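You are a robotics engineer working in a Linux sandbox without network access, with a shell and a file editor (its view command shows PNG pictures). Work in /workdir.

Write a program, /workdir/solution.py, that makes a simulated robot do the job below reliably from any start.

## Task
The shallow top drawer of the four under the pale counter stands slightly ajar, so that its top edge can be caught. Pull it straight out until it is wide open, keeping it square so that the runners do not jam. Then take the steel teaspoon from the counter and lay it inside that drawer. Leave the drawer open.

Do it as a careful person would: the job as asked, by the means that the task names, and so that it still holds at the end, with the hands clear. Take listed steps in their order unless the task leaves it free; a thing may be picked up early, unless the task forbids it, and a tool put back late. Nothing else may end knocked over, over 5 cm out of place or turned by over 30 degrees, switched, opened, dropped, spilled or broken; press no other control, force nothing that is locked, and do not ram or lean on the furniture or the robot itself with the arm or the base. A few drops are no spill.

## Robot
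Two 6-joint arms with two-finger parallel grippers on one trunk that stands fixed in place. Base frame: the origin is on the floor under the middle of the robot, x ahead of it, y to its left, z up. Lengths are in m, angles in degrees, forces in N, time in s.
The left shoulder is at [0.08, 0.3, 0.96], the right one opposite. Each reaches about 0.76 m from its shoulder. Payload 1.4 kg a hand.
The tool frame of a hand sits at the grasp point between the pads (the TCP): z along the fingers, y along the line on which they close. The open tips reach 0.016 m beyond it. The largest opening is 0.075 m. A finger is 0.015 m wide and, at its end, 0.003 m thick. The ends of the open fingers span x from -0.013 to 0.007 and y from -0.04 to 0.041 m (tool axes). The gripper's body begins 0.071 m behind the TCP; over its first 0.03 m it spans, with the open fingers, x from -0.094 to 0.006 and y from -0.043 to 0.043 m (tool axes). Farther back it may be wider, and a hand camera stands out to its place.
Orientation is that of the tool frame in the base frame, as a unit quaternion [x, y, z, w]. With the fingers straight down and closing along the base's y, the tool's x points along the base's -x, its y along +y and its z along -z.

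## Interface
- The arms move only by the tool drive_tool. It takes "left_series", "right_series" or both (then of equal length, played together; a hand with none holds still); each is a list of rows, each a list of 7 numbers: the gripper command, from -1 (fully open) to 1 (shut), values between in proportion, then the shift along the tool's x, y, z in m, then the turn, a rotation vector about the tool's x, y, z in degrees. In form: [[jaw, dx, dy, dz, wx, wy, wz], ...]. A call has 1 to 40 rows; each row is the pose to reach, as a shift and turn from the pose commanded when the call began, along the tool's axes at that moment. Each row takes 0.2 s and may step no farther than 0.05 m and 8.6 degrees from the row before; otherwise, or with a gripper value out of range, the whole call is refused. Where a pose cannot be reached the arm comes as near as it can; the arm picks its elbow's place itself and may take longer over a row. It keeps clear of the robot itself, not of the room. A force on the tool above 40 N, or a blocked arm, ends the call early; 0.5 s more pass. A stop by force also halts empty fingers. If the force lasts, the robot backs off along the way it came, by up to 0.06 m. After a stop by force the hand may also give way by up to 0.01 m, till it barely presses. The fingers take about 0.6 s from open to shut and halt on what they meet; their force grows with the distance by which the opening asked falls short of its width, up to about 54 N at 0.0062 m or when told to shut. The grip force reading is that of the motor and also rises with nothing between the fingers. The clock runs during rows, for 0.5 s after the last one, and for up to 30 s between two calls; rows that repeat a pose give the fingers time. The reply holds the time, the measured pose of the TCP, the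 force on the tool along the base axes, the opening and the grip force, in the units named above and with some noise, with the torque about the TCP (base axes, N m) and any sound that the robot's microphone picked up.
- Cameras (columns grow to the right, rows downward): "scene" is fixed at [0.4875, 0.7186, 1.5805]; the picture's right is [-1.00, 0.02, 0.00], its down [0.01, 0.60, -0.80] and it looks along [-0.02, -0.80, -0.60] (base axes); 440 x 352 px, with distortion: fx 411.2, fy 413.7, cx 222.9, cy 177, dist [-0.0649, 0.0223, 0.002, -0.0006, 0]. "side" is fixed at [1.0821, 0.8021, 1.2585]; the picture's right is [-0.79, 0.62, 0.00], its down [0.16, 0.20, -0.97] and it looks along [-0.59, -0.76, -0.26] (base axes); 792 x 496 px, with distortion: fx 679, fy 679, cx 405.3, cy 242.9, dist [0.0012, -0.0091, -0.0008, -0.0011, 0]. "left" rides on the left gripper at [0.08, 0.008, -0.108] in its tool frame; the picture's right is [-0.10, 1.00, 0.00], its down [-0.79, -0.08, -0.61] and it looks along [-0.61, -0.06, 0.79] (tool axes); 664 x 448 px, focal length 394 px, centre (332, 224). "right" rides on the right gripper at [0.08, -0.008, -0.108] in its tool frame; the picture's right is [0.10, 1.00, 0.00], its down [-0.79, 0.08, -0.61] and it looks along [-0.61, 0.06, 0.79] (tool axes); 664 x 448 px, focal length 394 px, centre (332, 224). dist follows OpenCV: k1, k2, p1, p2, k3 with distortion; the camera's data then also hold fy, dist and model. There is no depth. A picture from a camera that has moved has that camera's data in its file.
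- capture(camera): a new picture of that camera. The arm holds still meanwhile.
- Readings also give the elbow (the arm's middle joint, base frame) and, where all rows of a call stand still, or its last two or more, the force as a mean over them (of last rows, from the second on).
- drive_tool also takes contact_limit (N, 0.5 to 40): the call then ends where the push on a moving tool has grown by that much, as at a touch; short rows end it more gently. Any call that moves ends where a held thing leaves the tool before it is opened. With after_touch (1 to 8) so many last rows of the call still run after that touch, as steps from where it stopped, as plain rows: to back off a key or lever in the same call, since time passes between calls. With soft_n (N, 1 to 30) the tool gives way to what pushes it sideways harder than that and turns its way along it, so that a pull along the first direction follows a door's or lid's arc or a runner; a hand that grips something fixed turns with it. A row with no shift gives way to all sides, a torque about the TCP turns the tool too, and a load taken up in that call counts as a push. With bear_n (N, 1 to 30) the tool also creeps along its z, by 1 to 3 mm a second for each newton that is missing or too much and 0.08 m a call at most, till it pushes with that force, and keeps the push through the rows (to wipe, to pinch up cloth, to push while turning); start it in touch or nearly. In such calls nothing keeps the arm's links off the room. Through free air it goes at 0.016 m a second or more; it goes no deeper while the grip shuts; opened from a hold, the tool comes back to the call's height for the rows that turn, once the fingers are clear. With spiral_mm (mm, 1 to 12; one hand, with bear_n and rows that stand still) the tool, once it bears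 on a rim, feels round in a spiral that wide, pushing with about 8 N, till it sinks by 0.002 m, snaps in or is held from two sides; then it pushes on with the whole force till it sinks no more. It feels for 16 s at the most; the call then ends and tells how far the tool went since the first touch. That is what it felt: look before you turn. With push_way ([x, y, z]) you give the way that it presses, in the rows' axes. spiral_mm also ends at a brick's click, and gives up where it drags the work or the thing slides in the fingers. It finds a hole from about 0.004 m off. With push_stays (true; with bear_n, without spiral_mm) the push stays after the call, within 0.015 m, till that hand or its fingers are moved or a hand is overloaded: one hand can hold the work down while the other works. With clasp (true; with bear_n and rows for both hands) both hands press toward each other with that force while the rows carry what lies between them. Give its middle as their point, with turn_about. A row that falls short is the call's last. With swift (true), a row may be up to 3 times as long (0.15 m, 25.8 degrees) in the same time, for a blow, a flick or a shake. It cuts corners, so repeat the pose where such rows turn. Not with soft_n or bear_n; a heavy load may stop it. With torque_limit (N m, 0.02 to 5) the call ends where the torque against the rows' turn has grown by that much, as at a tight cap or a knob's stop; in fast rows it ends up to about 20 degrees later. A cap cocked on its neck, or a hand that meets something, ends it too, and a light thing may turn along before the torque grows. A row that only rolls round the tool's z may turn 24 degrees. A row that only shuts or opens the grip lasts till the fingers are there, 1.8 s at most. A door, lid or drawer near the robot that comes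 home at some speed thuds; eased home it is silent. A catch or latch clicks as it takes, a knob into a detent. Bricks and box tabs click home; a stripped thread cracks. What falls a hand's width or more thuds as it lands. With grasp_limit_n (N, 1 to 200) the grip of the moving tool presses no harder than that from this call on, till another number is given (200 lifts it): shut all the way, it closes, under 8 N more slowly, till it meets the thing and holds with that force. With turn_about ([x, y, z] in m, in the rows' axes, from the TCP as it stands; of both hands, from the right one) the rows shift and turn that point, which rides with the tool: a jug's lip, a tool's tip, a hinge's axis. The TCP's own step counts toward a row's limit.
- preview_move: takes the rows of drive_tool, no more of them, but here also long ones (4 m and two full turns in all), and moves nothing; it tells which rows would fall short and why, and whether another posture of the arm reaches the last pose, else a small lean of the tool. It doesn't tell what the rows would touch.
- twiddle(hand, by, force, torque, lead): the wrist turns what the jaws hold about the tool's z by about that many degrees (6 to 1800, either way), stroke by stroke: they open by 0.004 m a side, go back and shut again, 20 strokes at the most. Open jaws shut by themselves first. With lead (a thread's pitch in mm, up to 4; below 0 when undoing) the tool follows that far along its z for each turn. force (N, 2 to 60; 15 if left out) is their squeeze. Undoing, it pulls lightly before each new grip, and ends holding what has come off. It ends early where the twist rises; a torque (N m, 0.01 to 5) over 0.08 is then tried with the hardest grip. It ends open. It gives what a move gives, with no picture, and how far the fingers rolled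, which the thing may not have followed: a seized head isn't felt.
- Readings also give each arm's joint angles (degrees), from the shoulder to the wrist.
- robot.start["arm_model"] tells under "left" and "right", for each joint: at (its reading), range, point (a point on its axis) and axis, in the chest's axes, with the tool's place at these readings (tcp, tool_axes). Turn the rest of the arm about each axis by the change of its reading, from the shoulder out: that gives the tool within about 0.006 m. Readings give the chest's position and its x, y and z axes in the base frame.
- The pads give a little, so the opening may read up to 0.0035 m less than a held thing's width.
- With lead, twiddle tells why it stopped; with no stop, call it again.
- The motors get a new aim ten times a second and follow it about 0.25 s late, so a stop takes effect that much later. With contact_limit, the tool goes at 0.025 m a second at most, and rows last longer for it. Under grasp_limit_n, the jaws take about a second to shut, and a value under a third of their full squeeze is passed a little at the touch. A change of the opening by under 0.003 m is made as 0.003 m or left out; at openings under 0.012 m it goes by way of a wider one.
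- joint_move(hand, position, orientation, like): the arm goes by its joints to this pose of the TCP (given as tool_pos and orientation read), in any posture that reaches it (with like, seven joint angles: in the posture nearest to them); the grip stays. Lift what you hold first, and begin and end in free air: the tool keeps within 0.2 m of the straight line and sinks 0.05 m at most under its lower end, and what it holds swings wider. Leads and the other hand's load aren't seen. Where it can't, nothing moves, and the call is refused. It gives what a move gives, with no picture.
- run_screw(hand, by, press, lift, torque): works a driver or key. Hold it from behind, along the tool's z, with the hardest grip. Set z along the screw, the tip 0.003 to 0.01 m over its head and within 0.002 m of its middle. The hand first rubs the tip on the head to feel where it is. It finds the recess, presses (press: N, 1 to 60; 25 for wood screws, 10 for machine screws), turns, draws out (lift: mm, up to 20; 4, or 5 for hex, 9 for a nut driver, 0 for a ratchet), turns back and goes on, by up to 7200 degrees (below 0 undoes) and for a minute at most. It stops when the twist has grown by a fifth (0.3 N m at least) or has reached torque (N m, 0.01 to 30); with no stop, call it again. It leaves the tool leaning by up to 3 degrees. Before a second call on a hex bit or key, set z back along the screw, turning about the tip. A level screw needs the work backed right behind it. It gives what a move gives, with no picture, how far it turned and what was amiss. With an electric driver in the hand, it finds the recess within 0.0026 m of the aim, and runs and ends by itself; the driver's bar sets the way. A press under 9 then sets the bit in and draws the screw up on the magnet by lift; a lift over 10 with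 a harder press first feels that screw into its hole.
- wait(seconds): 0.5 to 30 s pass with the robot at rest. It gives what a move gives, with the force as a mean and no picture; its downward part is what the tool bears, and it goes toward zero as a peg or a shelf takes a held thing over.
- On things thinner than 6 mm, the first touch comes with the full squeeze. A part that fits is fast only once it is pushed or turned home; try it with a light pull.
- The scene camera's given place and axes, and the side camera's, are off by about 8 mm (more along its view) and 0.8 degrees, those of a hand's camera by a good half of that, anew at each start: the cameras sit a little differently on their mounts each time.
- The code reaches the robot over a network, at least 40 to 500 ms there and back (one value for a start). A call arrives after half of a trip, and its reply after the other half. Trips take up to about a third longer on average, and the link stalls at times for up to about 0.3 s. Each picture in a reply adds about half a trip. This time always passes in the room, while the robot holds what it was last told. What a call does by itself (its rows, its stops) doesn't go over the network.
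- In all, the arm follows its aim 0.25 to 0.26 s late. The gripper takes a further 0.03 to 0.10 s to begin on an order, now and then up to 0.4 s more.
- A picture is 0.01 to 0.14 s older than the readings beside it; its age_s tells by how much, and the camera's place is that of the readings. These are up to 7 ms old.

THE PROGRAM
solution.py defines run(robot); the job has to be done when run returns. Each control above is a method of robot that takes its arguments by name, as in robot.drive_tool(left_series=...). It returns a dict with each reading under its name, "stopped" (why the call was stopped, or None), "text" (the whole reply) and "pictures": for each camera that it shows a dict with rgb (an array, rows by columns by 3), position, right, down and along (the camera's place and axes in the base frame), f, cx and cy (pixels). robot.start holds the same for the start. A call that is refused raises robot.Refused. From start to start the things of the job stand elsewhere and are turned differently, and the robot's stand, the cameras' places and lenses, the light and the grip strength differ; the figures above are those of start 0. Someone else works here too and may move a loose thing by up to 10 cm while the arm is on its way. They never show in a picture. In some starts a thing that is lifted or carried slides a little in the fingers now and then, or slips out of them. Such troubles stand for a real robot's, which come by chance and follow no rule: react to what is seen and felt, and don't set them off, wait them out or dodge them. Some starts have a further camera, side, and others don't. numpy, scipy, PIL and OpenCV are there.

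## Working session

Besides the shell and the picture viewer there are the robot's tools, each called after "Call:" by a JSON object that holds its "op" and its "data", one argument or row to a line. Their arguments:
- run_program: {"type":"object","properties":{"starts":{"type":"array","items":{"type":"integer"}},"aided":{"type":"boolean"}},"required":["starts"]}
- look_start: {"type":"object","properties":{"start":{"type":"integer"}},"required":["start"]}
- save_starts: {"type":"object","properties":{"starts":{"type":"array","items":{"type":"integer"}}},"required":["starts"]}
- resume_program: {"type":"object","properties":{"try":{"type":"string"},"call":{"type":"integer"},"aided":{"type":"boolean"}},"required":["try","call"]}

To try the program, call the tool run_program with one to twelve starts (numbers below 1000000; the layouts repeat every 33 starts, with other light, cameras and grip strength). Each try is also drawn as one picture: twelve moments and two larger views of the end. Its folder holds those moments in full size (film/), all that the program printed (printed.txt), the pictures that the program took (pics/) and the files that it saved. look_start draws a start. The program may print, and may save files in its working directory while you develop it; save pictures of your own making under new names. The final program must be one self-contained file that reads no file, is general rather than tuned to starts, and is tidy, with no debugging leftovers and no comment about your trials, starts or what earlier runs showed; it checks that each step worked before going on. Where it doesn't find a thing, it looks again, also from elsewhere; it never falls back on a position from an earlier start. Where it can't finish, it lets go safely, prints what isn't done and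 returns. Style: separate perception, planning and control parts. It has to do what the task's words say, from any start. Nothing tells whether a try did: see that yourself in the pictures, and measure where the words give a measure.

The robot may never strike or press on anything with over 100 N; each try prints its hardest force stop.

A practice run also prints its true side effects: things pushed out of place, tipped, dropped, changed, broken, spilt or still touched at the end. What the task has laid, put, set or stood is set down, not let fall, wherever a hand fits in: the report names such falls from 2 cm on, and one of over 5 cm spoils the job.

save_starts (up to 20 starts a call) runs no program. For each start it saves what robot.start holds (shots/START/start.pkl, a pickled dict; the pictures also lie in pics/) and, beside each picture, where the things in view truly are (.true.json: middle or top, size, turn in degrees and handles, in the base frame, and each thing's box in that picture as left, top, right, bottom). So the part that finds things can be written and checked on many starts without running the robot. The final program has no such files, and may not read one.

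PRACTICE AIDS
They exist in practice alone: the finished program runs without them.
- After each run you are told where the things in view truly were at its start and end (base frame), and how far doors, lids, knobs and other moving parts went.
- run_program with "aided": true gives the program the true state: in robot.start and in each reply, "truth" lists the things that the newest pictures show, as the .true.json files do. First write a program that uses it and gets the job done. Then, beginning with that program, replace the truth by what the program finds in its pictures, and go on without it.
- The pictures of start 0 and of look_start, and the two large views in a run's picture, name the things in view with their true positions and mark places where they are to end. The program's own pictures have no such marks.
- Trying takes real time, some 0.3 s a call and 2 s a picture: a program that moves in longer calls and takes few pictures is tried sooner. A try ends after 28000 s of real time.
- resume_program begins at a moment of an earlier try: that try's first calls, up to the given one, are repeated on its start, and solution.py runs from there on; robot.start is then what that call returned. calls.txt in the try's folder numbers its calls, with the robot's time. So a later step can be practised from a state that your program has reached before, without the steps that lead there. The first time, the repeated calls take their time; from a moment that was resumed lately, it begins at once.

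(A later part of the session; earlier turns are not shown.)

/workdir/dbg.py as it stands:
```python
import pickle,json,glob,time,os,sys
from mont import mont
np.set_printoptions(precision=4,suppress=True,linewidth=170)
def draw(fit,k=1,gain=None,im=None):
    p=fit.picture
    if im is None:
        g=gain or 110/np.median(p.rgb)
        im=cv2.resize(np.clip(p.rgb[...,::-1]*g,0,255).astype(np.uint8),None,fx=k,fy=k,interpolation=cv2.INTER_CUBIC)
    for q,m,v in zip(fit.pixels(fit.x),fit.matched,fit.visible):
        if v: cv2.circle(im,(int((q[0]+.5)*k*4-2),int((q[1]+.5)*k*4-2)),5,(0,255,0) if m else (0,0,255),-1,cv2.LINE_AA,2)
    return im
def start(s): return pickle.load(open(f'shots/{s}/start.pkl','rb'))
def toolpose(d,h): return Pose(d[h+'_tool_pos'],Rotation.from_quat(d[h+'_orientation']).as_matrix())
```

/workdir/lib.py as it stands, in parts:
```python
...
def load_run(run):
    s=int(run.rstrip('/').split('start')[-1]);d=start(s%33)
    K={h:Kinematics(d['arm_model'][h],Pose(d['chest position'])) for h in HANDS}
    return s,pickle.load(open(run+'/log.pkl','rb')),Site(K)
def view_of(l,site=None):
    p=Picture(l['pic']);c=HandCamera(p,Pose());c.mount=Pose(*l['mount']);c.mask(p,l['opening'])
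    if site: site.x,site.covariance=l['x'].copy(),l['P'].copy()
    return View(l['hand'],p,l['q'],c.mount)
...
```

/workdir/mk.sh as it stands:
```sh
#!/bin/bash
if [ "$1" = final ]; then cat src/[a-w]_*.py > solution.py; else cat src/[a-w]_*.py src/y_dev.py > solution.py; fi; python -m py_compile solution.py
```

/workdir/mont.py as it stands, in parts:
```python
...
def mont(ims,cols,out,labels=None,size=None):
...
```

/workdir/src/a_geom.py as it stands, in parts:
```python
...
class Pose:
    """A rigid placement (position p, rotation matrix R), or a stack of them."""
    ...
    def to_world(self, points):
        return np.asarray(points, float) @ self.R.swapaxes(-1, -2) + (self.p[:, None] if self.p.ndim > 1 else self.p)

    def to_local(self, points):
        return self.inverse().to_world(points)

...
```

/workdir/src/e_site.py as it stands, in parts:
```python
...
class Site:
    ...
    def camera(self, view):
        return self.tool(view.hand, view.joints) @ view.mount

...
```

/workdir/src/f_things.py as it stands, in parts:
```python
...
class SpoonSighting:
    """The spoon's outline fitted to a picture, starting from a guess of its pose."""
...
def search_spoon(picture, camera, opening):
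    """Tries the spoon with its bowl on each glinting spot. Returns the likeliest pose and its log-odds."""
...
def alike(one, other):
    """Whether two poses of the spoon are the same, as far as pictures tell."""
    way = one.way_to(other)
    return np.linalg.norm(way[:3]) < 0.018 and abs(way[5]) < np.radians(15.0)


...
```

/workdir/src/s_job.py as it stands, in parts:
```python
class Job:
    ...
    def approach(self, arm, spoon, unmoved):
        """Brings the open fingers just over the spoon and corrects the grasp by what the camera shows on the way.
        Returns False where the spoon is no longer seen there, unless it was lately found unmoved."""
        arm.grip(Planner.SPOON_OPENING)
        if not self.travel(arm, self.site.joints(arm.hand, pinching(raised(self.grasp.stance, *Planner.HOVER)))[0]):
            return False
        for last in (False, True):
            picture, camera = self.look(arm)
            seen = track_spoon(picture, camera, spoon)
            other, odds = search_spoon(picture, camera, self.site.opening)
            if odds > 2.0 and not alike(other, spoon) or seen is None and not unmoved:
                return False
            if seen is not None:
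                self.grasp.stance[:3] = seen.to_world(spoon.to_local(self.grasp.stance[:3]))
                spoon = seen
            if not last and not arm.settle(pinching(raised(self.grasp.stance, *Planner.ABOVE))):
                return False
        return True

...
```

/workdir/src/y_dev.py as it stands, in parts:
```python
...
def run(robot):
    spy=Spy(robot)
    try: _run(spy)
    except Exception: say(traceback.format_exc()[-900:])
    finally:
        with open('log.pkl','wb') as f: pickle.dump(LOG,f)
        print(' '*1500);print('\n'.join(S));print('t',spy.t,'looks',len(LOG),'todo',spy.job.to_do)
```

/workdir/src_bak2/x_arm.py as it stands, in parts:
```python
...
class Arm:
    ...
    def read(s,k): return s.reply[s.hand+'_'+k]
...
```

Call:
{"op": "run_program", "data": {
  "starts": [45,39,49,2],
  "aided": true
}}

```text
start 45: the program ran to its end; ended at 123 s after 59 calls; force stops 0; side effects: none; picture: runs/009_start45/film.png
truly, at the start (base frame, m): top tea counter drawer middle [0.78, -0.161, 0.787], slid to 0.05 (shut 0.0, open 0.475); teaspoon middle [0.536, -0.263, 0.917], turned 40.0 degrees; kitchen timer middle [0.255, -0.566, 0.927], turned -135.0 degrees; dial middle [0.255, -0.566, 0.958], turned to 0.0 degrees (shut 0.0, open 355.0); electric cooking pot heat dial middle [0.49, -0.575, 0.962], turned to 210.0 degrees (shut 210.0, open 0.0); left tea counter cupboard door middle [0.314, -0.418, 0.515], turned to 0.0 degrees (shut 0.0, open 94.0); mug middle [0.685, -0.359, 0.957], turned -115.0 degrees
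truly, at the end (base frame, m): top tea counter drawer middle [0.519, 0.101, 0.787], slid to 0.4198 (shut 0.0, open 0.475); teaspoon middle [0.547, 0.013, 0.775], turned 32.0 degrees; top tea counter drawer inside top [0.566, 0.054, 0.768], turned -135.0 degrees; dial middle [0.255, -0.566, 0.958], turned to 0.0 degrees (shut 0.0, open 355.0); kitchen timer middle [0.255, -0.566, 0.927], turned -135.0 degrees; electric cooking pot heat dial middle [0.49, -0.575, 0.962], turned to 210.0 degrees (shut 210.0, open 0.0); electric cooking pot lid middle [0.582, -0.667, 1.125], turned -135.0 degrees; electric cooking pot middle [0.582, -0.667, 1.005], turned -135.0 degrees; mug middle [0.685, -0.359, 0.957], turned -115.0 degrees
truly, parts that move: top tea counter drawer slides from 0 (shut) to 475 (open) mm: 50 at the start, 50 to 419.8 on the way, 419.8 at the end; dial turns from 0 (shut) to 355 (open) degrees: 0 at the start, 0 to 0 on the way, 0 at the end; electric cooking pot heat dial turns from 210 (shut) to 0 (open) degrees: 210 at the start, 210 to 210 on the way, 210 at the end; left tea counter cupboard door turns from 0 (shut) to 94 (open) degrees: 0 at the start, 0 to 0 on the way, 0 at the end; second tea counter drawer slides from 0 (shut) to 475 (open) mm: 0 at the start, 0 to 0 on the way, 0 at the end; kettle switch turns from 0 (shut) to 14 (open) degrees: 0 at the start, 0 to 0 on the way, 0 at the end; third tea counter drawer slides from 0 (shut) to 475 (open) mm: 0 at the start, 0 to 0 on the way, 0 at the end

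  look 13 sight_spoon innov [-0.1 -0.5 -0.2] [-0.1  0.  -0. ] share 0.72 29 open 0.4237
search_spoon 13 (0.097,0.041,0.77,-103) 7.4 
## find_spoon 13 (0.097,0.041,0.77,-103) mugs [-0.22 0.04 -0.26 0.19]
  l t 119.9 n 10 at [0.4367 0.0463 1.0305] q [ 9. -4. 98. 76. 86.  4.] F [5.5, 0.0, 3.2] op 0.0603 0.0  
  look 14 measure_drawer innov [ 0.1  0.1 -1. ] [-0.1  0.2 -0.1] share 0.67 83 open 0.4244
## measure_drawer 14 None 0.4244 +-0.0018
  l t 123.0 n 7 at [ 0.5535 -0.0964  1.0829] q [-26.  -4.  87.  73.  90.  -0.] F [-1.0, -0.5, -2.3] op 0.0603 0.0  
Done: the top drawer is wide open and the teaspoon lies in it.
                                                                                                                                                                                                                                                                                                                                                                                                                                                                                                                                                                                                                                                                                                                                                                                                                                                                                                                                                                                                                                                                                                                                                                                                                                                                                                                                                                                                                                                                                                                                                            
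pull_drawer 7 None 0.4236 goal 0.4238
find_spoon 9 (-0.094,0.244,0.91,-94) mugs [-0.22 0.04 -0.26 0.19]
approach 11 True r [-0.0913 0.247 0.91 -101 27.5 0] -0.000
pinch 11 True 0.0048
carry 11 True [0.1 0.045 0.77 -102 25 0]
find_spoon 13 (0.097,0.041,0.77,-103) mugs [-0.22 0.04 -0.26 0.19]
measure_drawer 14 None 0.4244 +-0.0018
t 123.0 looks 15 todo ['draw the hands clear']

start 39: the program ran to its end; ended at 165 s after 89 calls; force stops 0; side effects: none; picture: runs/009_start39/film.png
truly, at the start (base frame, m): top tea counter drawer middle [0.851, -0.232, 0.787], slid to 0.05 (shut 0.0, open 0.475); teaspoon middle [0.695, -0.18, 0.917], turned 135.0 degrees; kitchen timer middle [0.325, -0.636, 0.927], turned -135.0 degrees; dial middle [0.325, -0.636, 0.958], turned to 0.0 degrees (shut 0.0, open 355.0); electric cooking pot heat dial middle [0.561, -0.645, 0.962], turned to 210.0 degrees (shut 210.0, open 0.0); mug middle [0.783, -0.32, 0.957], turned -115.0 degrees; left tea counter cupboard door middle [0.385, -0.489, 0.515], turned to 0.0 degrees (shut 0.0, open 94.0)
truly, at the end (base frame, m): top tea counter drawer middle [0.561, 0.058, 0.787], slid to 0.4596 (shut 0.0, open 0.475); teaspoon middle [0.612, -0.01, 0.775], turned -175.0 degrees; top tea counter drawer inside top [0.608, 0.011, 0.768], turned -135.0 degrees; dial middle [0.325, -0.636, 0.958], turned to 0.0 degrees (shut 0.0, open 355.0); kitchen timer middle [0.325, -0.636, 0.927], turned -135.0 degrees; electric cooking pot heat dial middle [0.561, -0.645, 0.962], turned to 210.0 degrees (shut 210.0, open 0.0); electric cooking pot lid middle [0.653, -0.738, 1.125], turned -135.0 degrees; electric cooking pot middle [0.653, -0.738, 1.005], turned -135.0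 degrees
truly, parts that move: top tea counter drawer slides from 0 (shut) to 475 (open) mm: 50 at the start, 50 to 459.6 on the way, 459.6 at the end; dial turns from 0 (shut) to 355 (open) degrees: 0 at the start, 0 to 0 on the way, 0 at the end; electric cooking pot heat dial turns from 210 (shut) to 0 (open) degrees: 210 at the start, 210 to 210 on the way, 210 at the end; left tea counter cupboard door turns from 0 (shut) to 94 (open) degrees: 0 at the start, 0 to 0 on the way, 0 at the end; second tea counter drawer slides from 0 (shut) to 475 (open) mm: 0 at the start, 0 to 0 on the way, 0 at the end; kettle switch turns from 0 (shut) to 14 (open) degrees: 0 at the start, 0 to 0 on the way, 0 at the end; third tea counter drawer slides from 0 (shut) to 475 (open) mm: 0 at the start, 0 to 0 on the way, 0 at the end; kettle lid turns from 0 (shut) to 82 (open) degrees: -0 at the start, -0 to -0 on the way, -0 at the end
.] F [-0.6, 0.6, -1.3] op 0.0594 0.1  
Done: the top drawer is wide open and the teaspoon lies in it.
                                                                                                                                                                                                                                                                                                                                                                                                                                                                                                                                                                                                                                                                                                                                                                                                                                                                                                                                                                                                                                                                                                                                                                                                                                                                                                                                                                                                             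                                                                                                                                               
pull_drawer 7 None 0.4671 goal 0.4630
find_spoon 9 (-0.047,0.075,0.91,-0) mugs [-0.16 -0.06 -0.2 0.1]
approach 10 False r [-0.0322 0.0748 0.91 -143 50 0] 0.015
find_spoon 13 (-0.088,0.035,0.91,-1) mugs [-0.16 -0.06 -0.2 0.09]
approach 15 True r [-0.0745 0.0357 0.91 -134 60 0] 0.015
pinch 15 True 0.005
! carry 104.4 stopped in row 1 (right hand): the held thing left the tool; the commanded pose is now the {'stopped in row 1 (right hand)': 'the held thing left the tool; the commanded pose is now the measured one'}
carry 15 False [0.14 0.015 0.77 -137 45 0]
find_spoon 17 (-0.093,0.043,0.91,26) mugs [-0.16 -0.06 -0.2 0.09]
approach 19 True r [-0.0848 0.0463 0.91 -136 60 0] 0.015
pinch 19 True 0.005
carry 19 True [0.14 0.015 0.77 -137 45 0]
find_spoon 21 (0.137,0.015,0.77,50) mugs [-0.16 -0.06 -0.2 0.09]
measure_drawer 22 None 0.4629 +-0.0020
t 165.0 looks 23 todo ['draw the hands clear']

start 49: the program ran to its end; ended at 120 s after 60 calls; force stops 0; side effects: none; picture: runs/009_start49/film.png
truly, at the start (base frame, m): top tea counter drawer middle [0.816, -0.196, 0.787], slid to 0.05 (shut 0.0, open 0.475); teaspoon middle [0.614, -0.203, 0.917], turned -69.0 degrees; kitchen timer middle [0.29, -0.601, 0.927], turned -135.0 degrees; dial middle [0.29, -0.601, 0.958], turned to 0.0 degrees (shut 0.0, open 355.0); electric cooking pot heat dial middle [0.525, -0.61, 0.962], turned to 210.0 degrees (shut 210.0, open 0.0); left tea counter cupboard door middle [0.349, -0.454, 0.515], turned to 0.0 degrees (shut 0.0, open 94.0)
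truly, at the end (base frame, m): top tea counter drawer middle [0.527, 0.092, 0.787], slid to 0.4577 (shut 0.0, open 0.475); teaspoon middle [0.479, -0.063, 0.775], turned -52.0 degrees; top tea counter drawer inside top [0.574, 0.045, 0.768], turned -135.0 degrees; dial middle [0.29, -0.601, 0.958], turned to 0.0 degrees (shut 0.0, open 355.0); kitchen timer middle [0.29, -0.601, 0.927], turned -135.0 degrees; electric cooking pot heat dial middle [0.525, -0.61, 0.962], turned to 210.0 degrees (shut 210.0, open 0.0); electric cooking pot lid middle [0.617, -0.702, 1.125], turned -135.0 degrees; electric cooking pot middle [0.617, -0.702, 1.005], turned -135.0 degrees
truly, parts that move: top tea counter drawer slides from 0 (shut) to 475 (open) mm: 50 at the start, 49.9 to 457.7 on the way, 457.7 at the end; dial turns from 0 (shut) to 355 (open) degrees: 0 at the start, 0 to 0 on the way, 0 at the end; electric cooking pot heat dial turns from 210 (shut) to 0 (open) degrees: 210 at the start, 210 to 210 on the way, 210 at the end; left tea counter cupboard door turns from 0 (shut) to 94 (open) degrees: 0 at the start, 0 to 0 on the way, 0 at the end; second tea counter drawer slides from 0 (shut) to 475 (open) mm: 0 at the start, 0 to 0 on the way, 0 at the end; kettle switch turns from 0 (shut) to 14 (open) degrees: 0 at the start, 0 to 0 on the way, 0 at the end; third tea counter drawer slides from 0 (shut) to 475 (open) mm: 0 at the start, 0 to 0 on the way, 0 at the end
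ght_spoon none
search_spoon 13 (0.145,0.156,0.77,174) 3.1 
## find_spoon 13 (0.145,0.156,0.77,174) mugs [-0.19 0.03]
  r t 114.9 n 14 at [-0.0149  0.5104  1.0693] q [-24.  -3.  86.  72.  91.   0.] F [6.0, -0.7, 5.3] op 0.075 0.1  
  l t 117.0 n 7 at [0.473  0.0447 1.0408] q [13. -4. 93. 76. 91.  1.] F [-2.5, 1.5, -1.0] op 0.0598 0.0  
  look 14 measure_drawer innov [-0.6 -1.6  1.1] [-0.2  0.3  0.3] share 0.76 94 open 0.4609
## measure_drawer 14 None 0.4609 +-0.0018
  l t 120.3 n 7 at [ 0.5877 -0.0935  1.0723] q [-24.  -3.  86.  73.  91.   0.] F [2.6, 0.4, 1.4] op 0.0598 0.1  
Done: the top drawer is wide open and the teaspoon lies in it.
                                                                                                                                                                                                                                                                                                                                                                                                                                                                                                                                                                                                                                                                                                                                                                                                                                                                                                                                                                                                                                                                                                                                                                                                                                                                                                                                                                                                                                                                                                                                                            
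pull_drawer 7 None 0.4606 goal 0.4630
find_spoon 9 (-0.052,0.157,0.91,156) mugs [-0.19 0.03]
approach 11 True r [-0.06 0.143 0.91 -175 37.5 0] -0.000
pinch 11 True 0.0022
carry 11 True [0.14 0.15 0.77 -166 35 0]
find_spoon 13 (0.145,0.156,0.77,174) mugs [-0.19 0.03]
measure_drawer 14 None 0.4609 +-0.0018
t 120.3 looks 15 todo ['draw the hands clear']

start 2: the program ran to its end; ended at 118 s after 60 calls; force stops 0; side effects: none; picture: runs/009_start2/film.png
truly, at the start (base frame, m): top tea counter drawer middle [0.851, -0.161, 0.787], slid to 0.05 (shut 0.0, open 0.475); teaspoon middle [0.537, -0.232, 0.917], turned 60.0 degrees; kitchen timer middle [0.325, -0.566, 0.927], turned -135.0 degrees; dial middle [0.325, -0.566, 0.958], turned to 0.0 degrees (shut 0.0, open 355.0); electric cooking pot heat dial middle [0.561, -0.575, 0.962], turned to 210.0 degrees (shut 210.0, open 0.0); mug middle [0.677, -0.281, 0.957], turned -115.0 degrees; left tea counter cupboard door middle [0.385, -0.418, 0.515], turned to 0.0 degrees (shut 0.0, open 94.0)
truly, at the end (base frame, m): top tea counter drawer middle [0.564, 0.126, 0.787], slid to 0.4557 (shut 0.0, open 0.475); teaspoon middle [0.542, 0.064, 0.775], turned 53.0 degrees; top tea counter drawer inside top [0.611, 0.079, 0.768], turned -135.0 degrees; dial middle [0.325, -0.566, 0.958], turned to 0.0 degrees (shut 0.0, open 355.0); kitchen timer middle [0.325, -0.566, 0.927], turned -135.0 degrees; electric cooking pot heat dial middle [0.561, -0.575, 0.962], turned to 210.0 degrees (shut 210.0, open 0.0); electric cooking pot lid middle [0.653, -0.667, 1.125], turned -135.0 degrees; mug middle [0.677, -0.281, 0.957], turned -115.0 degrees; electric cooking pot middle [0.653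, -0.667, 1.005], turned -135.0 degrees
truly, parts that move: top tea counter drawer slides from 0 (shut) to 475 (open) mm: 50 at the start, 50 to 455.7 on the way, 455.7 at the end; dial turns from 0 (shut) to 355 (open) degrees: 0 at the start, 0 to 0 on the way, 0 at the end; electric cooking pot heat dial turns from 210 (shut) to 0 (open) degrees: 210 at the start, 210 to 210 on the way, 210 at the end; left tea counter cupboard door turns from 0 (shut) to 94 (open) degrees: 0 at the start, 0 to 0 on the way, 0 at the end; second tea counter drawer slides from 0 (shut) to 475 (open) mm: 0 at the start, 0 to 0 on the way, 0 at the end; kettle switch turns from 0 (shut) to 14 (open) degrees: 0 at the start, 0 to 0 on the way, 0 at the end; third tea counter drawer slides from 0 (shut) to 475 (open) mm: 0 at the start, 0 to 0 on the way, 0 at the end
0.1  
  look 13 sight_spoon innov [-0.7 -1.2  1.1] [-0.1  0.2  0. ] share 0.71 25 open 0.4673
search_spoon 13 (0.188,0.062,0.77,-81) 8.3 
## find_spoon 13 (0.188,0.062,0.77,-81) mugs [-0.11 0.04 -0.15 0.19]
  l t 115.6 n 10 at [0.4718 0.0491 1.0347] q [ 6.  3. 88. 76. 91. -2.] F [5.6, -2.5, 3.9] op 0.0596 0.1  
  look 14 measure_drawer innov [0.4 0.6 0.5] [ 0.1  0.2 -0.1] share 0.72 91 open 0.4606
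## measure_drawer 14 None 0.4606 +-0.0019
  l t 118.2 n 6 at [ 0.5895 -0.0494  1.0688] q [-26.  -3.  87.  72.  90.  -1.] F [0.6, 0.5, -2.5] op 0.0596 0.0  
Done: the top drawer is wide open and the teaspoon lies in it.
                                                                                                                                                                                                                                                                                                                                                                                                                                                                                                                                                                                                                                                                                                                                                                                                                                                                                                                                                                                                                                                                                                                                                                                                                                                                                                                                                                                                                                                                                                                                                            
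pull_drawer 7 None 0.4678 goal 0.4630
find_spoon 9 (-0.022,0.273,0.91,-75) mugs [-0.15 0.19 -0.11 0.04]
approach 11 True r [-0.0226 0.269 0.91 -87.1 27.5 0] -0.000
pinch 11 True 0.0048
carry 11 True [0.18 0.06 0.77 -98.5 35 0]
find_spoon 13 (0.188,0.062,0.77,-81) mugs [-0.11 0.04 -0.15 0.19]
measure_drawer 14 None 0.4606 +-0.0019
t 118.2 looks 15 todo ['draw the hands clear']
```

View /workdir/runs/009_start39/film.png

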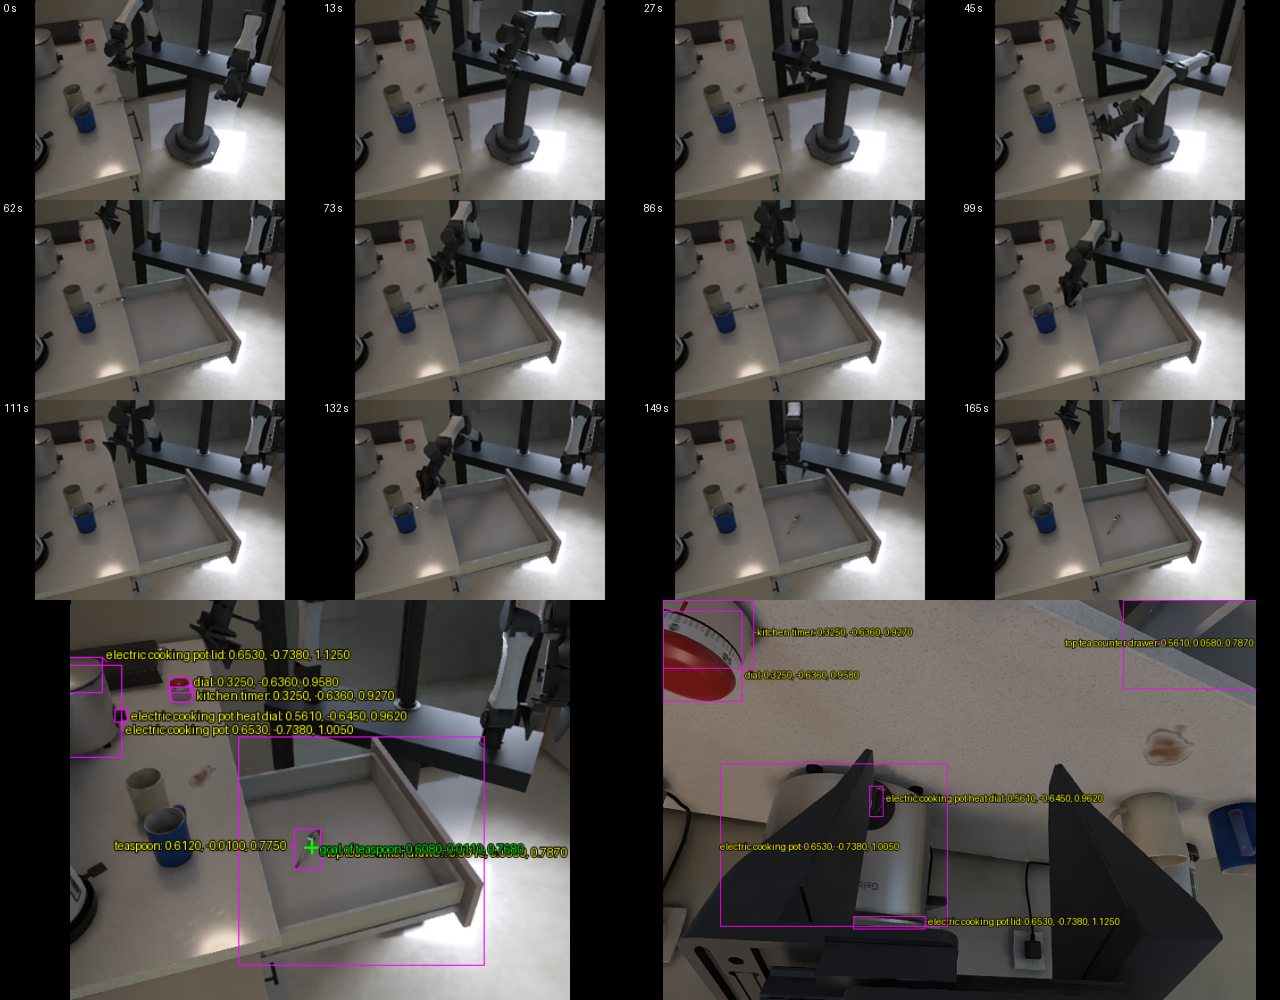

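```bash
cd /workdir && cut -c1-190 runs/009_start39/printed.txt | grep -v '^ *$' | sed -n 14,95p
```

```text
  r t 34.2 n 20 at [0.031  0.5062 1.077 ] q [-24.  -3.  86.  72.  91.   0.] F [-2.6, 0.8, -2.1] op 0.075 0.1  
  l t 39.4 n 22 at [ 0.1348 -0.0056  0.8373] q [ 18.  61.  85. -34.  66.  84.] F [-1.7, 0.9, 2.9] op 0.0459 0.0  
  look 5 pull_drawer innov [-1.7 -2.  -3.2] [ 0.2 -0.8 -0.1] share 0.96 85 open 0.0503
  l t 41.5 n 3 at [0.0832 0.0006 0.8214] q [ 21.  72.  66. -29.  67.  85.] F [-3.5, 3.7, 3.1] op 0.0459 0.1  
  l t 42.4 n 1 at [0.0835 0.0006 0.8199] q [ 21.  72.  66. -28.  68.  85.] F [-0.2, 0.4, 2.1] op 0.0459 0.1  
  look 6 pull_drawer innov [ 0.3 -0.9 -0.9] [-0.  -0.1 -0. ] share 0.95 69 open 0.0502
  l t 44.7 n 4 at [0.0484 0.     0.8013] q [ 23.  84.  44. -18.  69.  85.] F [-14.2, 7.0, 5.1] op 0.0459 0.1  
  l t 46.0 n 1 at [ 0.047  -0.0009  0.8051] q [ 23.  84.  44. -18.  69.  86.] F [-2.0, 1.2, 1.2] op 0.0109 50.4  
  l t 53.3 n 33 at [ 0.4323 -0.0055  0.8001] q [-11.  43. 149. -70.  41.  67.] F [6.9, -2.0, -4.5] op 0.0109 51.1  
  l t 55.2 n 6 at [ 0.4595 -0.0056  0.8   ] q [-16.  41. 151. -67.  37.  62.] F [5.6, -5.1, -0.7] op 0.0109 50.9  
  l t 56.5 n 1 at [0.4618 0.0008 0.8013] q [-16.  41. 152. -66.  36.  61.] F [1.4, -1.4, -0.8] op 0.0594 0.1  
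  l t 58.0 n 4 at [ 0.5063 -0.0039  0.8169] q [-25.  32. 155. -50.  30.  49.] F [1.8, -0.1, 0.8] op 0.0594 0.0  
  look 7 pull_drawer innov [-0.1  0.5  2.6] [ 0.1  0.  -0. ] share 0.69 34 open 0.4671
## pull_drawer 7 None 0.4671 goal 0.4630
  l t 62.4 n 14 at [ 0.6406 -0.1002  1.0779] q [-26.  -3.  86.  72.  89.  -0.] F [3.1, 1.3, 1.6] op 0.0594 0.0  
  r t 64.3 n 6 at [0.0225 0.3565 1.0939] q [-5. 17. 60. 77. 90. -1.] F [-7.5, 0.0, -5.5] op 0.075 0.0  
  look 8 sight_spoon innov [-5.3 -0.6  4.3] [-0.5  0.1 -0.1] share 0.84 54 open 0.4671
search_spoon 8 (-0.048,0.077,0.91,0) 6.8 
  r t 68.3 n 6 at [0.076  0.2008 1.0731] q [16. 36. 38. 77. 98. 12.] F [-0.1, 0.5, 0.0] op 0.075 0.0  
  look 9 sight_spoon innov [-0.8  0.5  0.9] [-0.1  0.3  0.1] share 0.85 58 open 0.4671
search_spoon 9 (-0.047,0.075,0.91,-0) 7.9 
## find_spoon 9 (-0.047,0.075,0.91,-0) mugs [-0.16 -0.06 -0.2 0.1]
  r t 71.5 n 1 at [0.0758 0.2006 1.0725] q [16. 37. 38. 77. 98. 12.] F [-4.6, -1.9, -3.1] op 0.0501 0.1  
  r t 73.2 n 5 at [0.0118 0.1116 0.9908] q [ 18.  42.  56.  37. 110.  16.] F [0.0, 0.4, 2.7] op 0.0501 0.2  
  look 10 approach innov [-0.6  0.7 -0.9] [ 0.2  0.1 -0. ] share 0.82 40 open 0.4671
track_spoon 10 None 
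search_spoon 10 (-0.121,0.057,0.91,110) -2.3 
## approach 10 False r [-0.0322 0.0748 0.91 -143 50 0] 0.015
  r t 76.7 n 5 at [0.0524 0.2156 1.0591] q [11. 34. 44. 72. 91. -0.] F [9.1, 2.9, 5.5] op 0.0501 0.0  
  look 11 sight_spoon innov [0.4 0.2 0.1] [-0.   0.1  0.1] share 0.88 52 open 0.4671
search_spoon 11 (-0.082,0.035,0.91,10) -2.1 
  r t 79.7 n 2 at [0.032  0.2246 1.0932] q [ 9. 36. 35. 76. 91. -1.] F [-10.2, -1.5, -7.3] op 0.0501 0.1  
  look 12 sight_spoon innov [0.8 0.1 0.2] [-0.1  0.   0.1] share 0.78 49 open 0.4671
search_spoon 12 (-0.087,0.039,0.91,0) 3.0 
  r t 82.9 n 3 at [0.0435 0.1717 1.0602] q [15. 42. 33. 71. 99. 11.] F [4.9, 1.3, 3.4] op 0.0501 0.1  
  look 13 sight_spoon innov [-0.9 -0.2  0.4] [ 0.  0. -0.] share 0.9 53 open 0.4671
search_spoon 13 (-0.088,0.035,0.91,-1) 2.5 
## find_spoon 13 (-0.088,0.035,0.91,-1) mugs [-0.16 -0.06 -0.2 0.09]
  r t 85.8 n 1 at [0.0434 0.1714 1.0601] q [15. 42. 33. 71. 99. 11.] F [-0.9, -1.8, 1.5] op 0.0501 0.1  
  r t 87.6 n 5 at [-0.0303  0.0752  0.9858] q [ 14.  47.  56.  20. 102.   6.] F [-3.8, -0.4, 1.1] op 0.0501 0.1  
  look 14 approach innov [ 1.5  0.1 -0.8] [ 0.1 -0.1  0.2] share 0.61 25 open 0.4671
track_spoon 14 (-0.090,0.039,0.91,0) 
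search_spoon 14 (-0.130,0.049,0.91,-60) -3.4 
  r t 90.4 n 3 at [-0.0598  0.055   0.9594] q [ 13.  60.  38.  25. 102.   6.] F [4.2, 1.9, 2.8] op 0.0501 0.0  
  look 15 approach innov [-0.2  0.5 -1.1] [ 0.2 -0.1  0.1] share 0.61 25 open 0.4671
track_spoon 15 (-0.089,0.036,0.91,-1) 
search_spoon 15 (-0.074,0.034,0.91,115) 0.0 
## approach 15 True r [-0.0745 0.0357 0.91 -134 60 0] 0.015
  r t 93.8 n 6 at [-0.0699  0.0381  0.9321] q [ 13.  69.  28.  24. 101.   5.] F [8.4, 1.9, 1.9] op 0.0501 0.1  
  r t 95.0 n 2 at [-0.071   0.0372  0.9309] q [ 13.  68.  31.  22. 101.   6.] F [12.3, 3.5, 3.5] op 0.0501 0.0  
  r t 96.3 n 2 at [-0.0692  0.0405  0.9302] q [ 13.  68.  30.  25. 101.   5.] F [-13.3, -3.4, 1.4] op 0.0501 0.3  
  r t 97.6 n 1 at [-0.0709  0.0384  0.9376] q [ 13.  67.  31.  22. 101.   6.] F [4.4, 1.2, 4.5] op 0.0048 50.6  
  r t 99.1 n 4 at [-0.058   0.058   0.9343] q [ 13.  66.  30.  32. 101.   5.] F [-12.2, -3.0, -0.2] op 0.0084 0.7  
  r t 100.6 n 4 at [-0.0573  0.0553  0.9392] q [ 13.  65.  31.  30. 101.   5.] F [0.5, -0.5, -0.3] op 0.0042 51.0  
  r t 101.9 n 3 at [-0.0571  0.0551  0.9431] q [ 13.  63.  33.  29. 101.   5.] F [-6.4, -2.4, -3.2] op 0.005 0.1  
## pinch 15 True 0.005
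  r t 104.4 n 15 at [-0.0585  0.0544  0.9447] q [ 13.  63.  33.  28. 101.   5.] F [5.9, 1.4, 0.9] op 0.0 39.2 stopped in row 1 (right hand): the held thing left the tool; the commanded pose 
## ! carry 104.4 stopped in row 1 (right hand): the held thing left the tool; the commanded pose is now the {'stopped in row 1 (right hand)': 'the held thing left the tool; the commanded pos
## carry 15 False [0.14 0.015 0.77 -137 45 0]
  r t 105.9 n 1 at [-0.0586  0.0548  0.9445] q [ 13.  63.  34.  28. 101.   5.] F [-0.5, 1.2, 0.2] op 0.03 0.1  
  r t 107.0 n 2 at [-0.057   0.0564  0.9825] q [ 13.  66.  20.  39. 101.   5.] F [-5.7, -1.7, -0.5] op 0.03 0.0  
  r t 108.1 n 1 at [-0.0566  0.0567  0.9816] q [ 13.  67.  18.  39. 101.   5.] F [-0.9, 0.3, 1.1] op 0.0748 0.0  
  r t 110.5 n 7 at [0.0374 0.1956 1.0555] q [11. 39. 38. 71. 91. -0.] F [9.0, 1.9, 4.6] op 0.0748 0.1  
  look 16 sight_spoon innov [ 0.3 -0.1  0.1] [-0.   0.1  0.1] share 0.86 49 open 0.4671
search_spoon 16 (-0.095,0.043,0.91,24) 6.8 
  r t 113.8 n 3 at [0.04   0.1757 1.0647] q [14. 42. 33. 71. 99. 11.] F [6.3, 1.3, 4.7] op 0.0748 0.0  
  look 17 sight_spoon innov [-0.7 -0.1  0.5] [-0.   0.1 -0. ] share 0.89 50 open 0.4671
search_spoon 17 (-0.093,0.043,0.91,26) 5.4 
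## find_spoon 17 (-0.093,0.043,0.91,26) mugs [-0.16 -0.06 -0.2 0.09]
  r t 117.0 n 1 at [0.0391 0.1743 1.0595] q [14. 41. 35. 69. 99. 11.] F [0.8, -0.8, 0.6] op 0.0498 0.0  
  r t 118.7 n 5 at [-0.0348  0.0902  0.9926] q [ 13.  44.  59.  20. 102.   7.] F [-9.1, -0.9, -1.2] op 0.0498 0.0  
  look 18 approach innov [ 1.7  0.3 -0.4] [ 0.  -0.1  0.2] share 0.65 26 open 0.4671
track_spoon 18 (-0.096,0.044,0.91,26) 
search_spoon 18 (-0.099,0.040,0.91,25) 0.0 
  r t 121.3 n 3 at [-0.0668  0.0667  0.9573] q [ 12.  58.  43.  22. 102.   6.] F [-15.6, -3.5, -2.3] op 0.0498 0.0  
  look 19 approach none
track_spoon 19 (-0.098,0.040,0.91,27) 
search_spoon 19 (-0.104,0.088,0.91,-34) 0.0 
## approach 19 True r [-0.0848 0.0463 0.91 -136 60 0] 0.015
  r t 124.6 n 6 at [-0.0778  0.0552  0.9266] q [ 12.  66.  34.  24. 101.   5.] F [-14.5, -2.1, 0.4] op 0.0496 0.0  
  r t 125.5 n 1 at [-0.0766  0.0529  0.9269] q [ 12.  67.  31.  26. 101.   6.] F [-18.4, -2.1, 1.7] op 0.0496 0.0  
  r t 126.4 n 1 at [-0.0773  0.0497  0.9262] q [ 12.  66.  33.  23. 101.   6.] F [8.6, 3.9, 6.3] op 0.0498 0.7  
```

```bash
cd /workdir && cat > t30.py <<'E'
exec(open('lib.py').read())
s,L,site=load_run(sys.argv[1]);ims=[];lab=[]
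for i in eval(sys.argv[2]):
    v=view_of(L[i],site);cam=site.camera(v);q,o=search_spoon(v.picture,cam,site.opening)
    print(i,q and q.p,repr(o))
    if q is None: q=Pose()
    s=SpoonSighting(v.picture,cam,q);ims.append(draw(s.fit));lab.append(f'{i} {L[i]["tag"]} {o:.2f} m{s.match:.2f}')
mont(ims,min(3,len(ims)),'v/a.png',lab)
E
python t30.py runs/009_start39 "[10,11,14,15,18,19]"
```

```text
10 [-0.0833  0.0394  0.91  ] np.float64(-2.170831829508767)
11 [-0.0821  0.035   0.91  ] np.float64(-1.6011866275152435)
14 [-0.1309  0.0446  0.91  ] np.float64(-2.742894357949872)
15 [-0.074   0.0337  0.91  ] np.float64(0.1257964210920388)
18 [-0.099   0.0401  0.91  ] np.float64(-0.0029993957181986275)
19 [-0.1034  0.09    0.91  ] np.float64(-0.23303349753215574)
```

View /workdir/v/a.png

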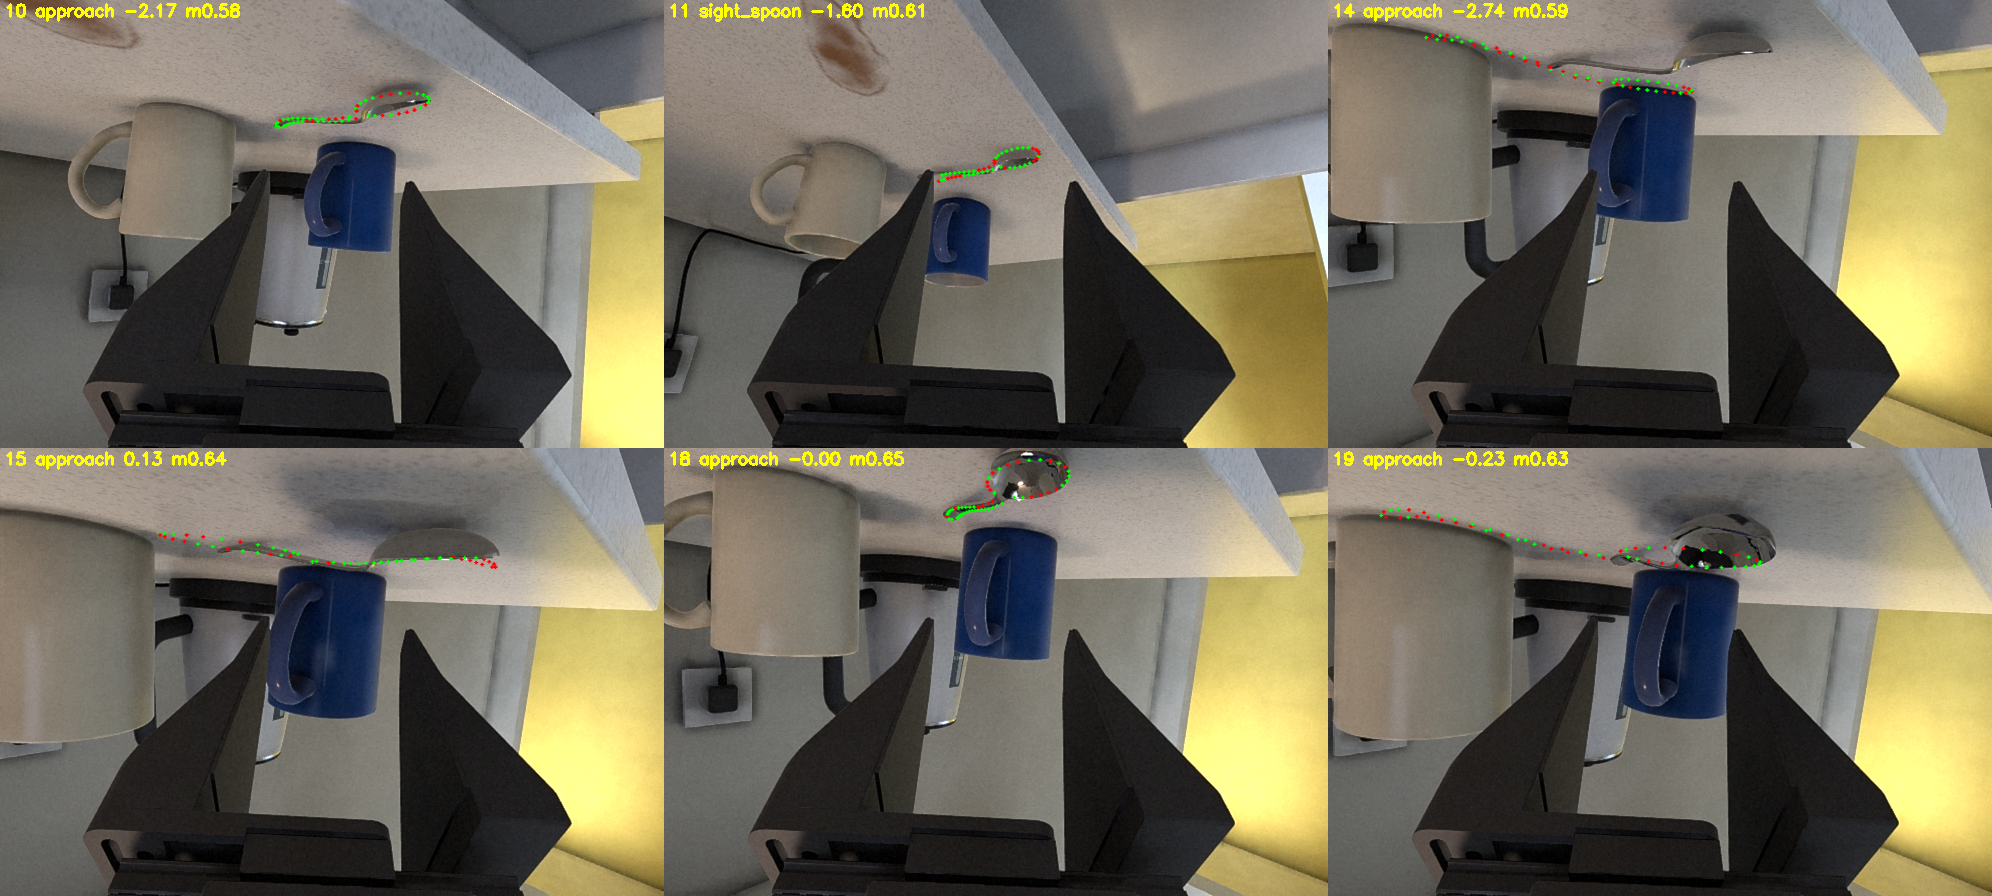

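```bash
cd /workdir && python - <<'E'
p='/workdir/src/s_job.py';s=open(p).read()
s=s.replace('''            if odds > 2.0 and not alike(other, spoon) or seen is None and not unmoved:
                return False
            if seen is not None:
                self.grasp.stance[:3] = seen.to_world(spoon.to_local(self.grasp.stance[:3]))
                spoon = seen
''','''            if seen is not None and (odds < 2.0 or alike(other, spoon)):
                self.grasp.stance[:3] = seen.to_world(spoon.to_local(self.grasp.stance[:3]))
                spoon = seen
            elif not unmoved:
                return False
''')
open(p,'w').write(s)
p='/workdir/src/y_dev.py';s=open(p).read()
s=s.replace("print(' '*1500);","print(' '*2500);")
open(p,'w').write(s)
E
./mk.sh
```

```text
(no output)
```

Call:
{"op": "run_program", "data": {
  "starts": [100,102,103,107,108,109,110,112,114,116,117,118],
  "aided": true
}}

```text
start 100: the program ran to its end; ended at 146 s after 58 calls; force stops 0; side effects: none; picture: runs/010_start100/film.png
truly, at the start (base frame, m): top tea counter drawer middle [0.851, -0.161, 0.787], slid to 0.05 (shut 0.0, open 0.475); teaspoon middle [0.629, -0.165, 0.917], turned -155.0 degrees; kitchen timer middle [0.325, -0.566, 0.927], turned -135.0 degrees; dial middle [0.325, -0.566, 0.958], turned to 0.0 degrees (shut 0.0, open 355.0); electric cooking pot heat dial middle [0.561, -0.575, 0.962], turned to 210.0 degrees (shut 210.0, open 0.0); left tea counter cupboard door middle [0.385, -0.418, 0.515], turned to 0.0 degrees (shut 0.0, open 94.0)
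truly, at the end (base frame, m): top tea counter drawer middle [0.562, 0.128, 0.787], slid to 0.4582 (shut 0.0, open 0.475); teaspoon middle [0.597, -0.006, 0.775], turned -167.0 degrees; top tea counter drawer inside top [0.609, 0.081, 0.768], turned -135.0 degrees; dial middle [0.325, -0.566, 0.958], turned to 0.0 degrees (shut 0.0, open 355.0); kitchen timer middle [0.325, -0.566, 0.927], turned -135.0 degrees; electric cooking pot heat dial middle [0.561, -0.575, 0.962], turned to 210.0 degrees (shut 210.0, open 0.0); electric cooking pot lid middle [0.653, -0.667, 1.125], turned -135.0 degrees; electric cooking pot middle [0.653, -0.667, 1.005], turned -135.0 degrees
truly, parts that move: top tea counter drawer slides from 0 (shut) to 475 (open) mm: 50 at the start, 50 to 458.2 on the way, 458.2 at the end; dial turns from 0 (shut) to 355 (open) degrees: 0 at the start, 0 to 0 on the way, 0 at the end; electric cooking pot heat dial turns from 210 (shut) to 0 (open) degrees: 210 at the start, 210 to 210 on the way, 210 at the end; left tea counter cupboard door turns from 0 (shut) to 94 (open) degrees: 0 at the start, 0 to 0 on the way, 0 at the end; second tea counter drawer slides from 0 (shut) to 475 (open) mm: 0 at the start, 0 to 0 on the way, 0 at the end; kettle switch turns from 0 (shut) to 14 (open) degrees: 0 at the start, 0 to 0 on the way, 0 at the end; third tea counter drawer slides from 0 (shut) to 475 (open) mm: 0 at the start, 0 to 0 on the way, 0 at the end
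                                                                                                                                                                                                                                                                                                                                                                                                                                                                                                                                                                                                                                                                                                                                                                                                                                                                                                                                                                                                                                                                                                                                                                                                                                                                                                                                                                                                                                                                                                                                                                                                                                                                                                                                                                                                                                                                                                                                                                                                                                                                                                                                                                                                               
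pull_drawer 7 None 0.4610 goal 0.4630
find_spoon 9 (-0.038,0.161,0.91,70) mugs [-0.2 0.02 -0.16 -0.13]
approach 11 True r [-0.0378 0.162 0.91 -112 35 0] 0.000
pinch 11 True 0.0053
carry 11 True [0.1 0.075 0.77 -121 35 0]
find_spoon 13 (0.101,0.074,0.77,57) mugs [-0.16 -0.13 -0.2 0.02]
measure_drawer 14 None 0.4593 +-0.0015
t 146.3 looks 15 todo ['draw the hands clear']

start 102: the program did not end by itself; ended at 79 s after 39 calls; force stops 0; side effects: none; picture: runs/010_start102/film.png
truly, at the start (base frame, m): top tea counter drawer middle [0.851, -0.161, 0.787], slid to 0.05 (shut 0.0, open 0.475); teaspoon middle [0.527, -0.251, 0.917], turned -137.0 degrees; kitchen timer middle [0.325, -0.566, 0.927], turned -135.0 degrees; dial middle [0.325, -0.566, 0.958], turned to 0.0 degrees (shut 0.0, open 355.0); electric cooking pot heat dial middle [0.561, -0.575, 0.962], turned to 210.0 degrees (shut 210.0, open 0.0); mug middle [0.68, -0.284, 0.957], turned -115.0 degrees; left tea counter cupboard door middle [0.385, -0.418, 0.515], turned to 0.0 degrees (shut 0.0, open 94.0)
truly, at the end (base frame, m): top tea counter drawer middle [0.562, 0.128, 0.787], slid to 0.4585 (shut 0.0, open 0.475); teaspoon middle [0.527, -0.251, 0.917], turned -137.0 degrees; top tea counter drawer inside top [0.609, 0.081, 0.768], turned -135.0 degrees; mug middle [0.68, -0.284, 0.957], turned -115.0 degrees; electric cooking pot heat dial middle [0.561, -0.575, 0.962], turned to 210.0 degrees (shut 210.0, open 0.0); mug middle [0.751, -0.143, 0.957], turned -155.0 degrees; dial middle [0.325, -0.566, 0.958], turned to 0.0 degrees (shut 0.0, open 355.0); kitchen timer middle [0.325, -0.566, 0.927], turned -135.0 degrees; electric cooking pot middle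 [0.653, -0.667, 1.005], turned -135.0 degrees; electric cooking pot lid middle [0.653, -0.667, 1.125], turned -135.0 degrees
truly, parts that move: top tea counter drawer slides from 0 (shut) to 475 (open) mm: 50 at the start, 50 to 458.5 on the way, 458.5 at the end; dial turns from 0 (shut) to 355 (open) degrees: 0 at the start, 0 to 0 on the way, 0 at the end; electric cooking pot heat dial turns from 210 (shut) to 0 (open) degrees: 210 at the start, 210 to 210 on the way, 210 at the end; left tea counter cupboard door turns from 0 (shut) to 94 (open) degrees: 0 at the start, 0 to 0 on the way, 0 at the end; second tea counter drawer slides from 0 (shut) to 475 (open) mm: 0 at the start, 0 to 0 on the way, 0 at the end; kettle switch turns from 0 (shut) to 14 (open) degrees: 0 at the start, 0 to 0 on the way, 0 at the end; third tea counter drawer slides from 0 (shut) to 475 (open) mm: 0 at the start, 0 to 0 on the way, 0 at the end
59 0.1  
  l t 40.7 n 1 at [0.0827 0.0046 0.8203] q [ 15.  64.  76. -23.  66.  80.] F [-6.9, 1.8, 2.2] op 0.0459 0.1  
  look 6 pull_drawer innov [-0.1  0.9 -1. ] [ 0.1 -0.  -0.1] share 0.95 82 open 0.0502
  l t 42.7 n 4 at [ 0.0485 -0.0032  0.8017] q [ 16.  75.  58. -16.  68.  80.] F [-13.1, 4.7, 4.8] op 0.0459 0.0  
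  l t 43.7 n 1 at [ 0.0472 -0.0041  0.804 ] q [ 16.  75.  58. -17.  68.  81.] F [-8.2, 2.9, 2.5] op 0.0113 54.2  
  l t 50.9 n 33 at [ 0.4322 -0.0086  0.8   ] q [-23.  37. 143. -46.  37.  52.] F [5.8, -1.9, -0.3] op 0.0111 53.9  
  l t 52.6 n 6 at [ 0.4593 -0.0086  0.8   ] q [-29.  35. 144. -39.  33.  45.] F [5.4, -2.2, -0.4] op 0.0111 53.8  
  l t 53.8 n 1 at [0.4633 0.0003 0.7981] q [-29.  35. 145. -37.  32.  44.] F [1.8, -0.1, -1.7] op 0.0599 0.1  
  l t 55.3 n 4 at [ 0.5044 -0.0007  0.8212] q [-37.  27. 145. -18.  28.  30.] F [1.3, -4.2, -1.0] op 0.0599 0.1  
  look 7 pull_drawer innov [-0.   0.2  0.8] [-0.1 -0.  -0. ] share 0.87 40 open 0.4654
## pull_drawer 7 None 0.4654 goal 0.4630
  l t 59.2 n 13 at [ 0.5963 -0.0516  1.0795] q [-26.  -3.  87.  71.  89.  -0.] F [-3.2, 0.7, -4.8] op 0.0599 0.0  
  r t 61.5 n 8 at [-0.0149  0.3451  1.0754] q [ 3. 27. 49. 78. 89. -2.] F [-10.1, -0.9, -7.6] op 0.0751 0.1  
  look 8 sight_spoon innov [-5.2 -1.9  3. ] [-0.5 -0.2 -0.3] share 0.94 62 open 0.4653
search_spoon 8 (-0.205,0.195,0.91,46) -3.3 
  r t 64.9 n 5 at [0.0008 0.2146 1.0593] q [14. 37. 42. 63. 89. -3.] F [-4.9, -1.9, -1.1] op 0.0751 0.1  
  look 9 sight_spoon innov [-1.7  0.2  0.5] [ 0.  -0.1 -0.1] share 0.92 61 open 0.4653
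search_spoon 9 (-0.104,0.142,0.91,-75) -4.9 
  r t 69.3 n 10 at [-0.0072  0.5001  1.0792] q [-14.   5.  77.  78.  90.  -3.] F [5.5, -0.8, 4.4] op 0.0751 0.0  
  look 10 sight_spoon innov [2.6 0.6 0.3] [-0.3 -0.1  0.1] share 0.76 48 open 0.4653
search_spoon 10 (-0.030,0.297,0.91,89) 4.6 
  r t 72.8 n 6 at [0.0473 0.3458 1.0565] q [11. 20. 63. 79. 97. 21.] F [-3.1, -1.4, -2.3] op 0.0751 0.1  
  look 11 sight_spoon innov [-0.4  0.1  0.6] [-0.1  0.  -0.1] share 0.81 55 open 0.4653
search_spoon 11 (-0.028,0.294,0.91,87) 6.6 
## find_spoon 11 (-0.028,0.294,0.91,87) mugs [-0.12 0.04 -0.16 0.19]
  r t 76.2 n 1 at [0.0472 0.346  1.0568] q [11. 20. 63. 78. 97. 21.] F [-2.6, -1.6, -1.3] op 0.05 0.0  
  r t 78.6 n 9 at [-0.0187  0.3481  0.9917] q [  0.  21.  79.  57.  75. -36.] F [4.4, 0.4, 3.2] op 0.05 0.0  
  look 12 approach innov [-0.8 -0.2  0.4] [ 0.1 -0.1 -0.1] share 0.79 84 open 0.4646
track_spoon 12 (-0.030,0.293,0.91,89)

start 103: the program ran to its end; ended at 185 s after 66 calls; force stops 0; side effects: none; picture: runs/010_start103/film.png
truly, at the start (base frame, m): top tea counter drawer middle [0.851, -0.161, 0.787], slid to 0.05 (shut 0.0, open 0.475); teaspoon middle [0.575, -0.258, 0.917], turned -29.0 degrees; kitchen timer middle [0.325, -0.566, 0.927], turned -135.0 degrees; dial middle [0.325, -0.566, 0.958], turned to 0.0 degrees (shut 0.0, open 355.0); mug middle [0.649, -0.383, 0.957], turned -115.0 degrees; electric cooking pot heat dial middle [0.561, -0.575, 0.962], turned to 210.0 degrees (shut 210.0, open 0.0); left tea counter cupboard door middle [0.385, -0.418, 0.515], turned to 0.0 degrees (shut 0.0, open 94.0); mug middle [0.72, -0.242, 0.957], turned -155.0 degrees
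truly, at the end (base frame, m): top tea counter drawer middle [0.56, 0.13, 0.787], slid to 0.4611 (shut 0.0, open 0.475); teaspoon middle [0.522, -0.017, 0.775], turned -33.0 degrees; top tea counter drawer inside top [0.607, 0.083, 0.768], turned -135.0 degrees; dial middle [0.325, -0.566, 0.958], turned to 0.0 degrees (shut 0.0, open 355.0); kitchen timer middle [0.325, -0.566, 0.927], turned -135.0 degrees; electric cooking pot heat dial middle [0.561, -0.575, 0.962], turned to 210.0 degrees (shut 210.0, open 0.0); mug middle [0.649, -0.383, 0.957], turned -115.0 degrees; electric cooking pot lid middle [0.653, -0.667, 1.125], turned -135.0 degrees; electric cooking pot middle [0.653, -0.667, 1.005], turned -135.0 degrees; mug middle [0.72, -0.242, 0.957], turned -155.0 degrees
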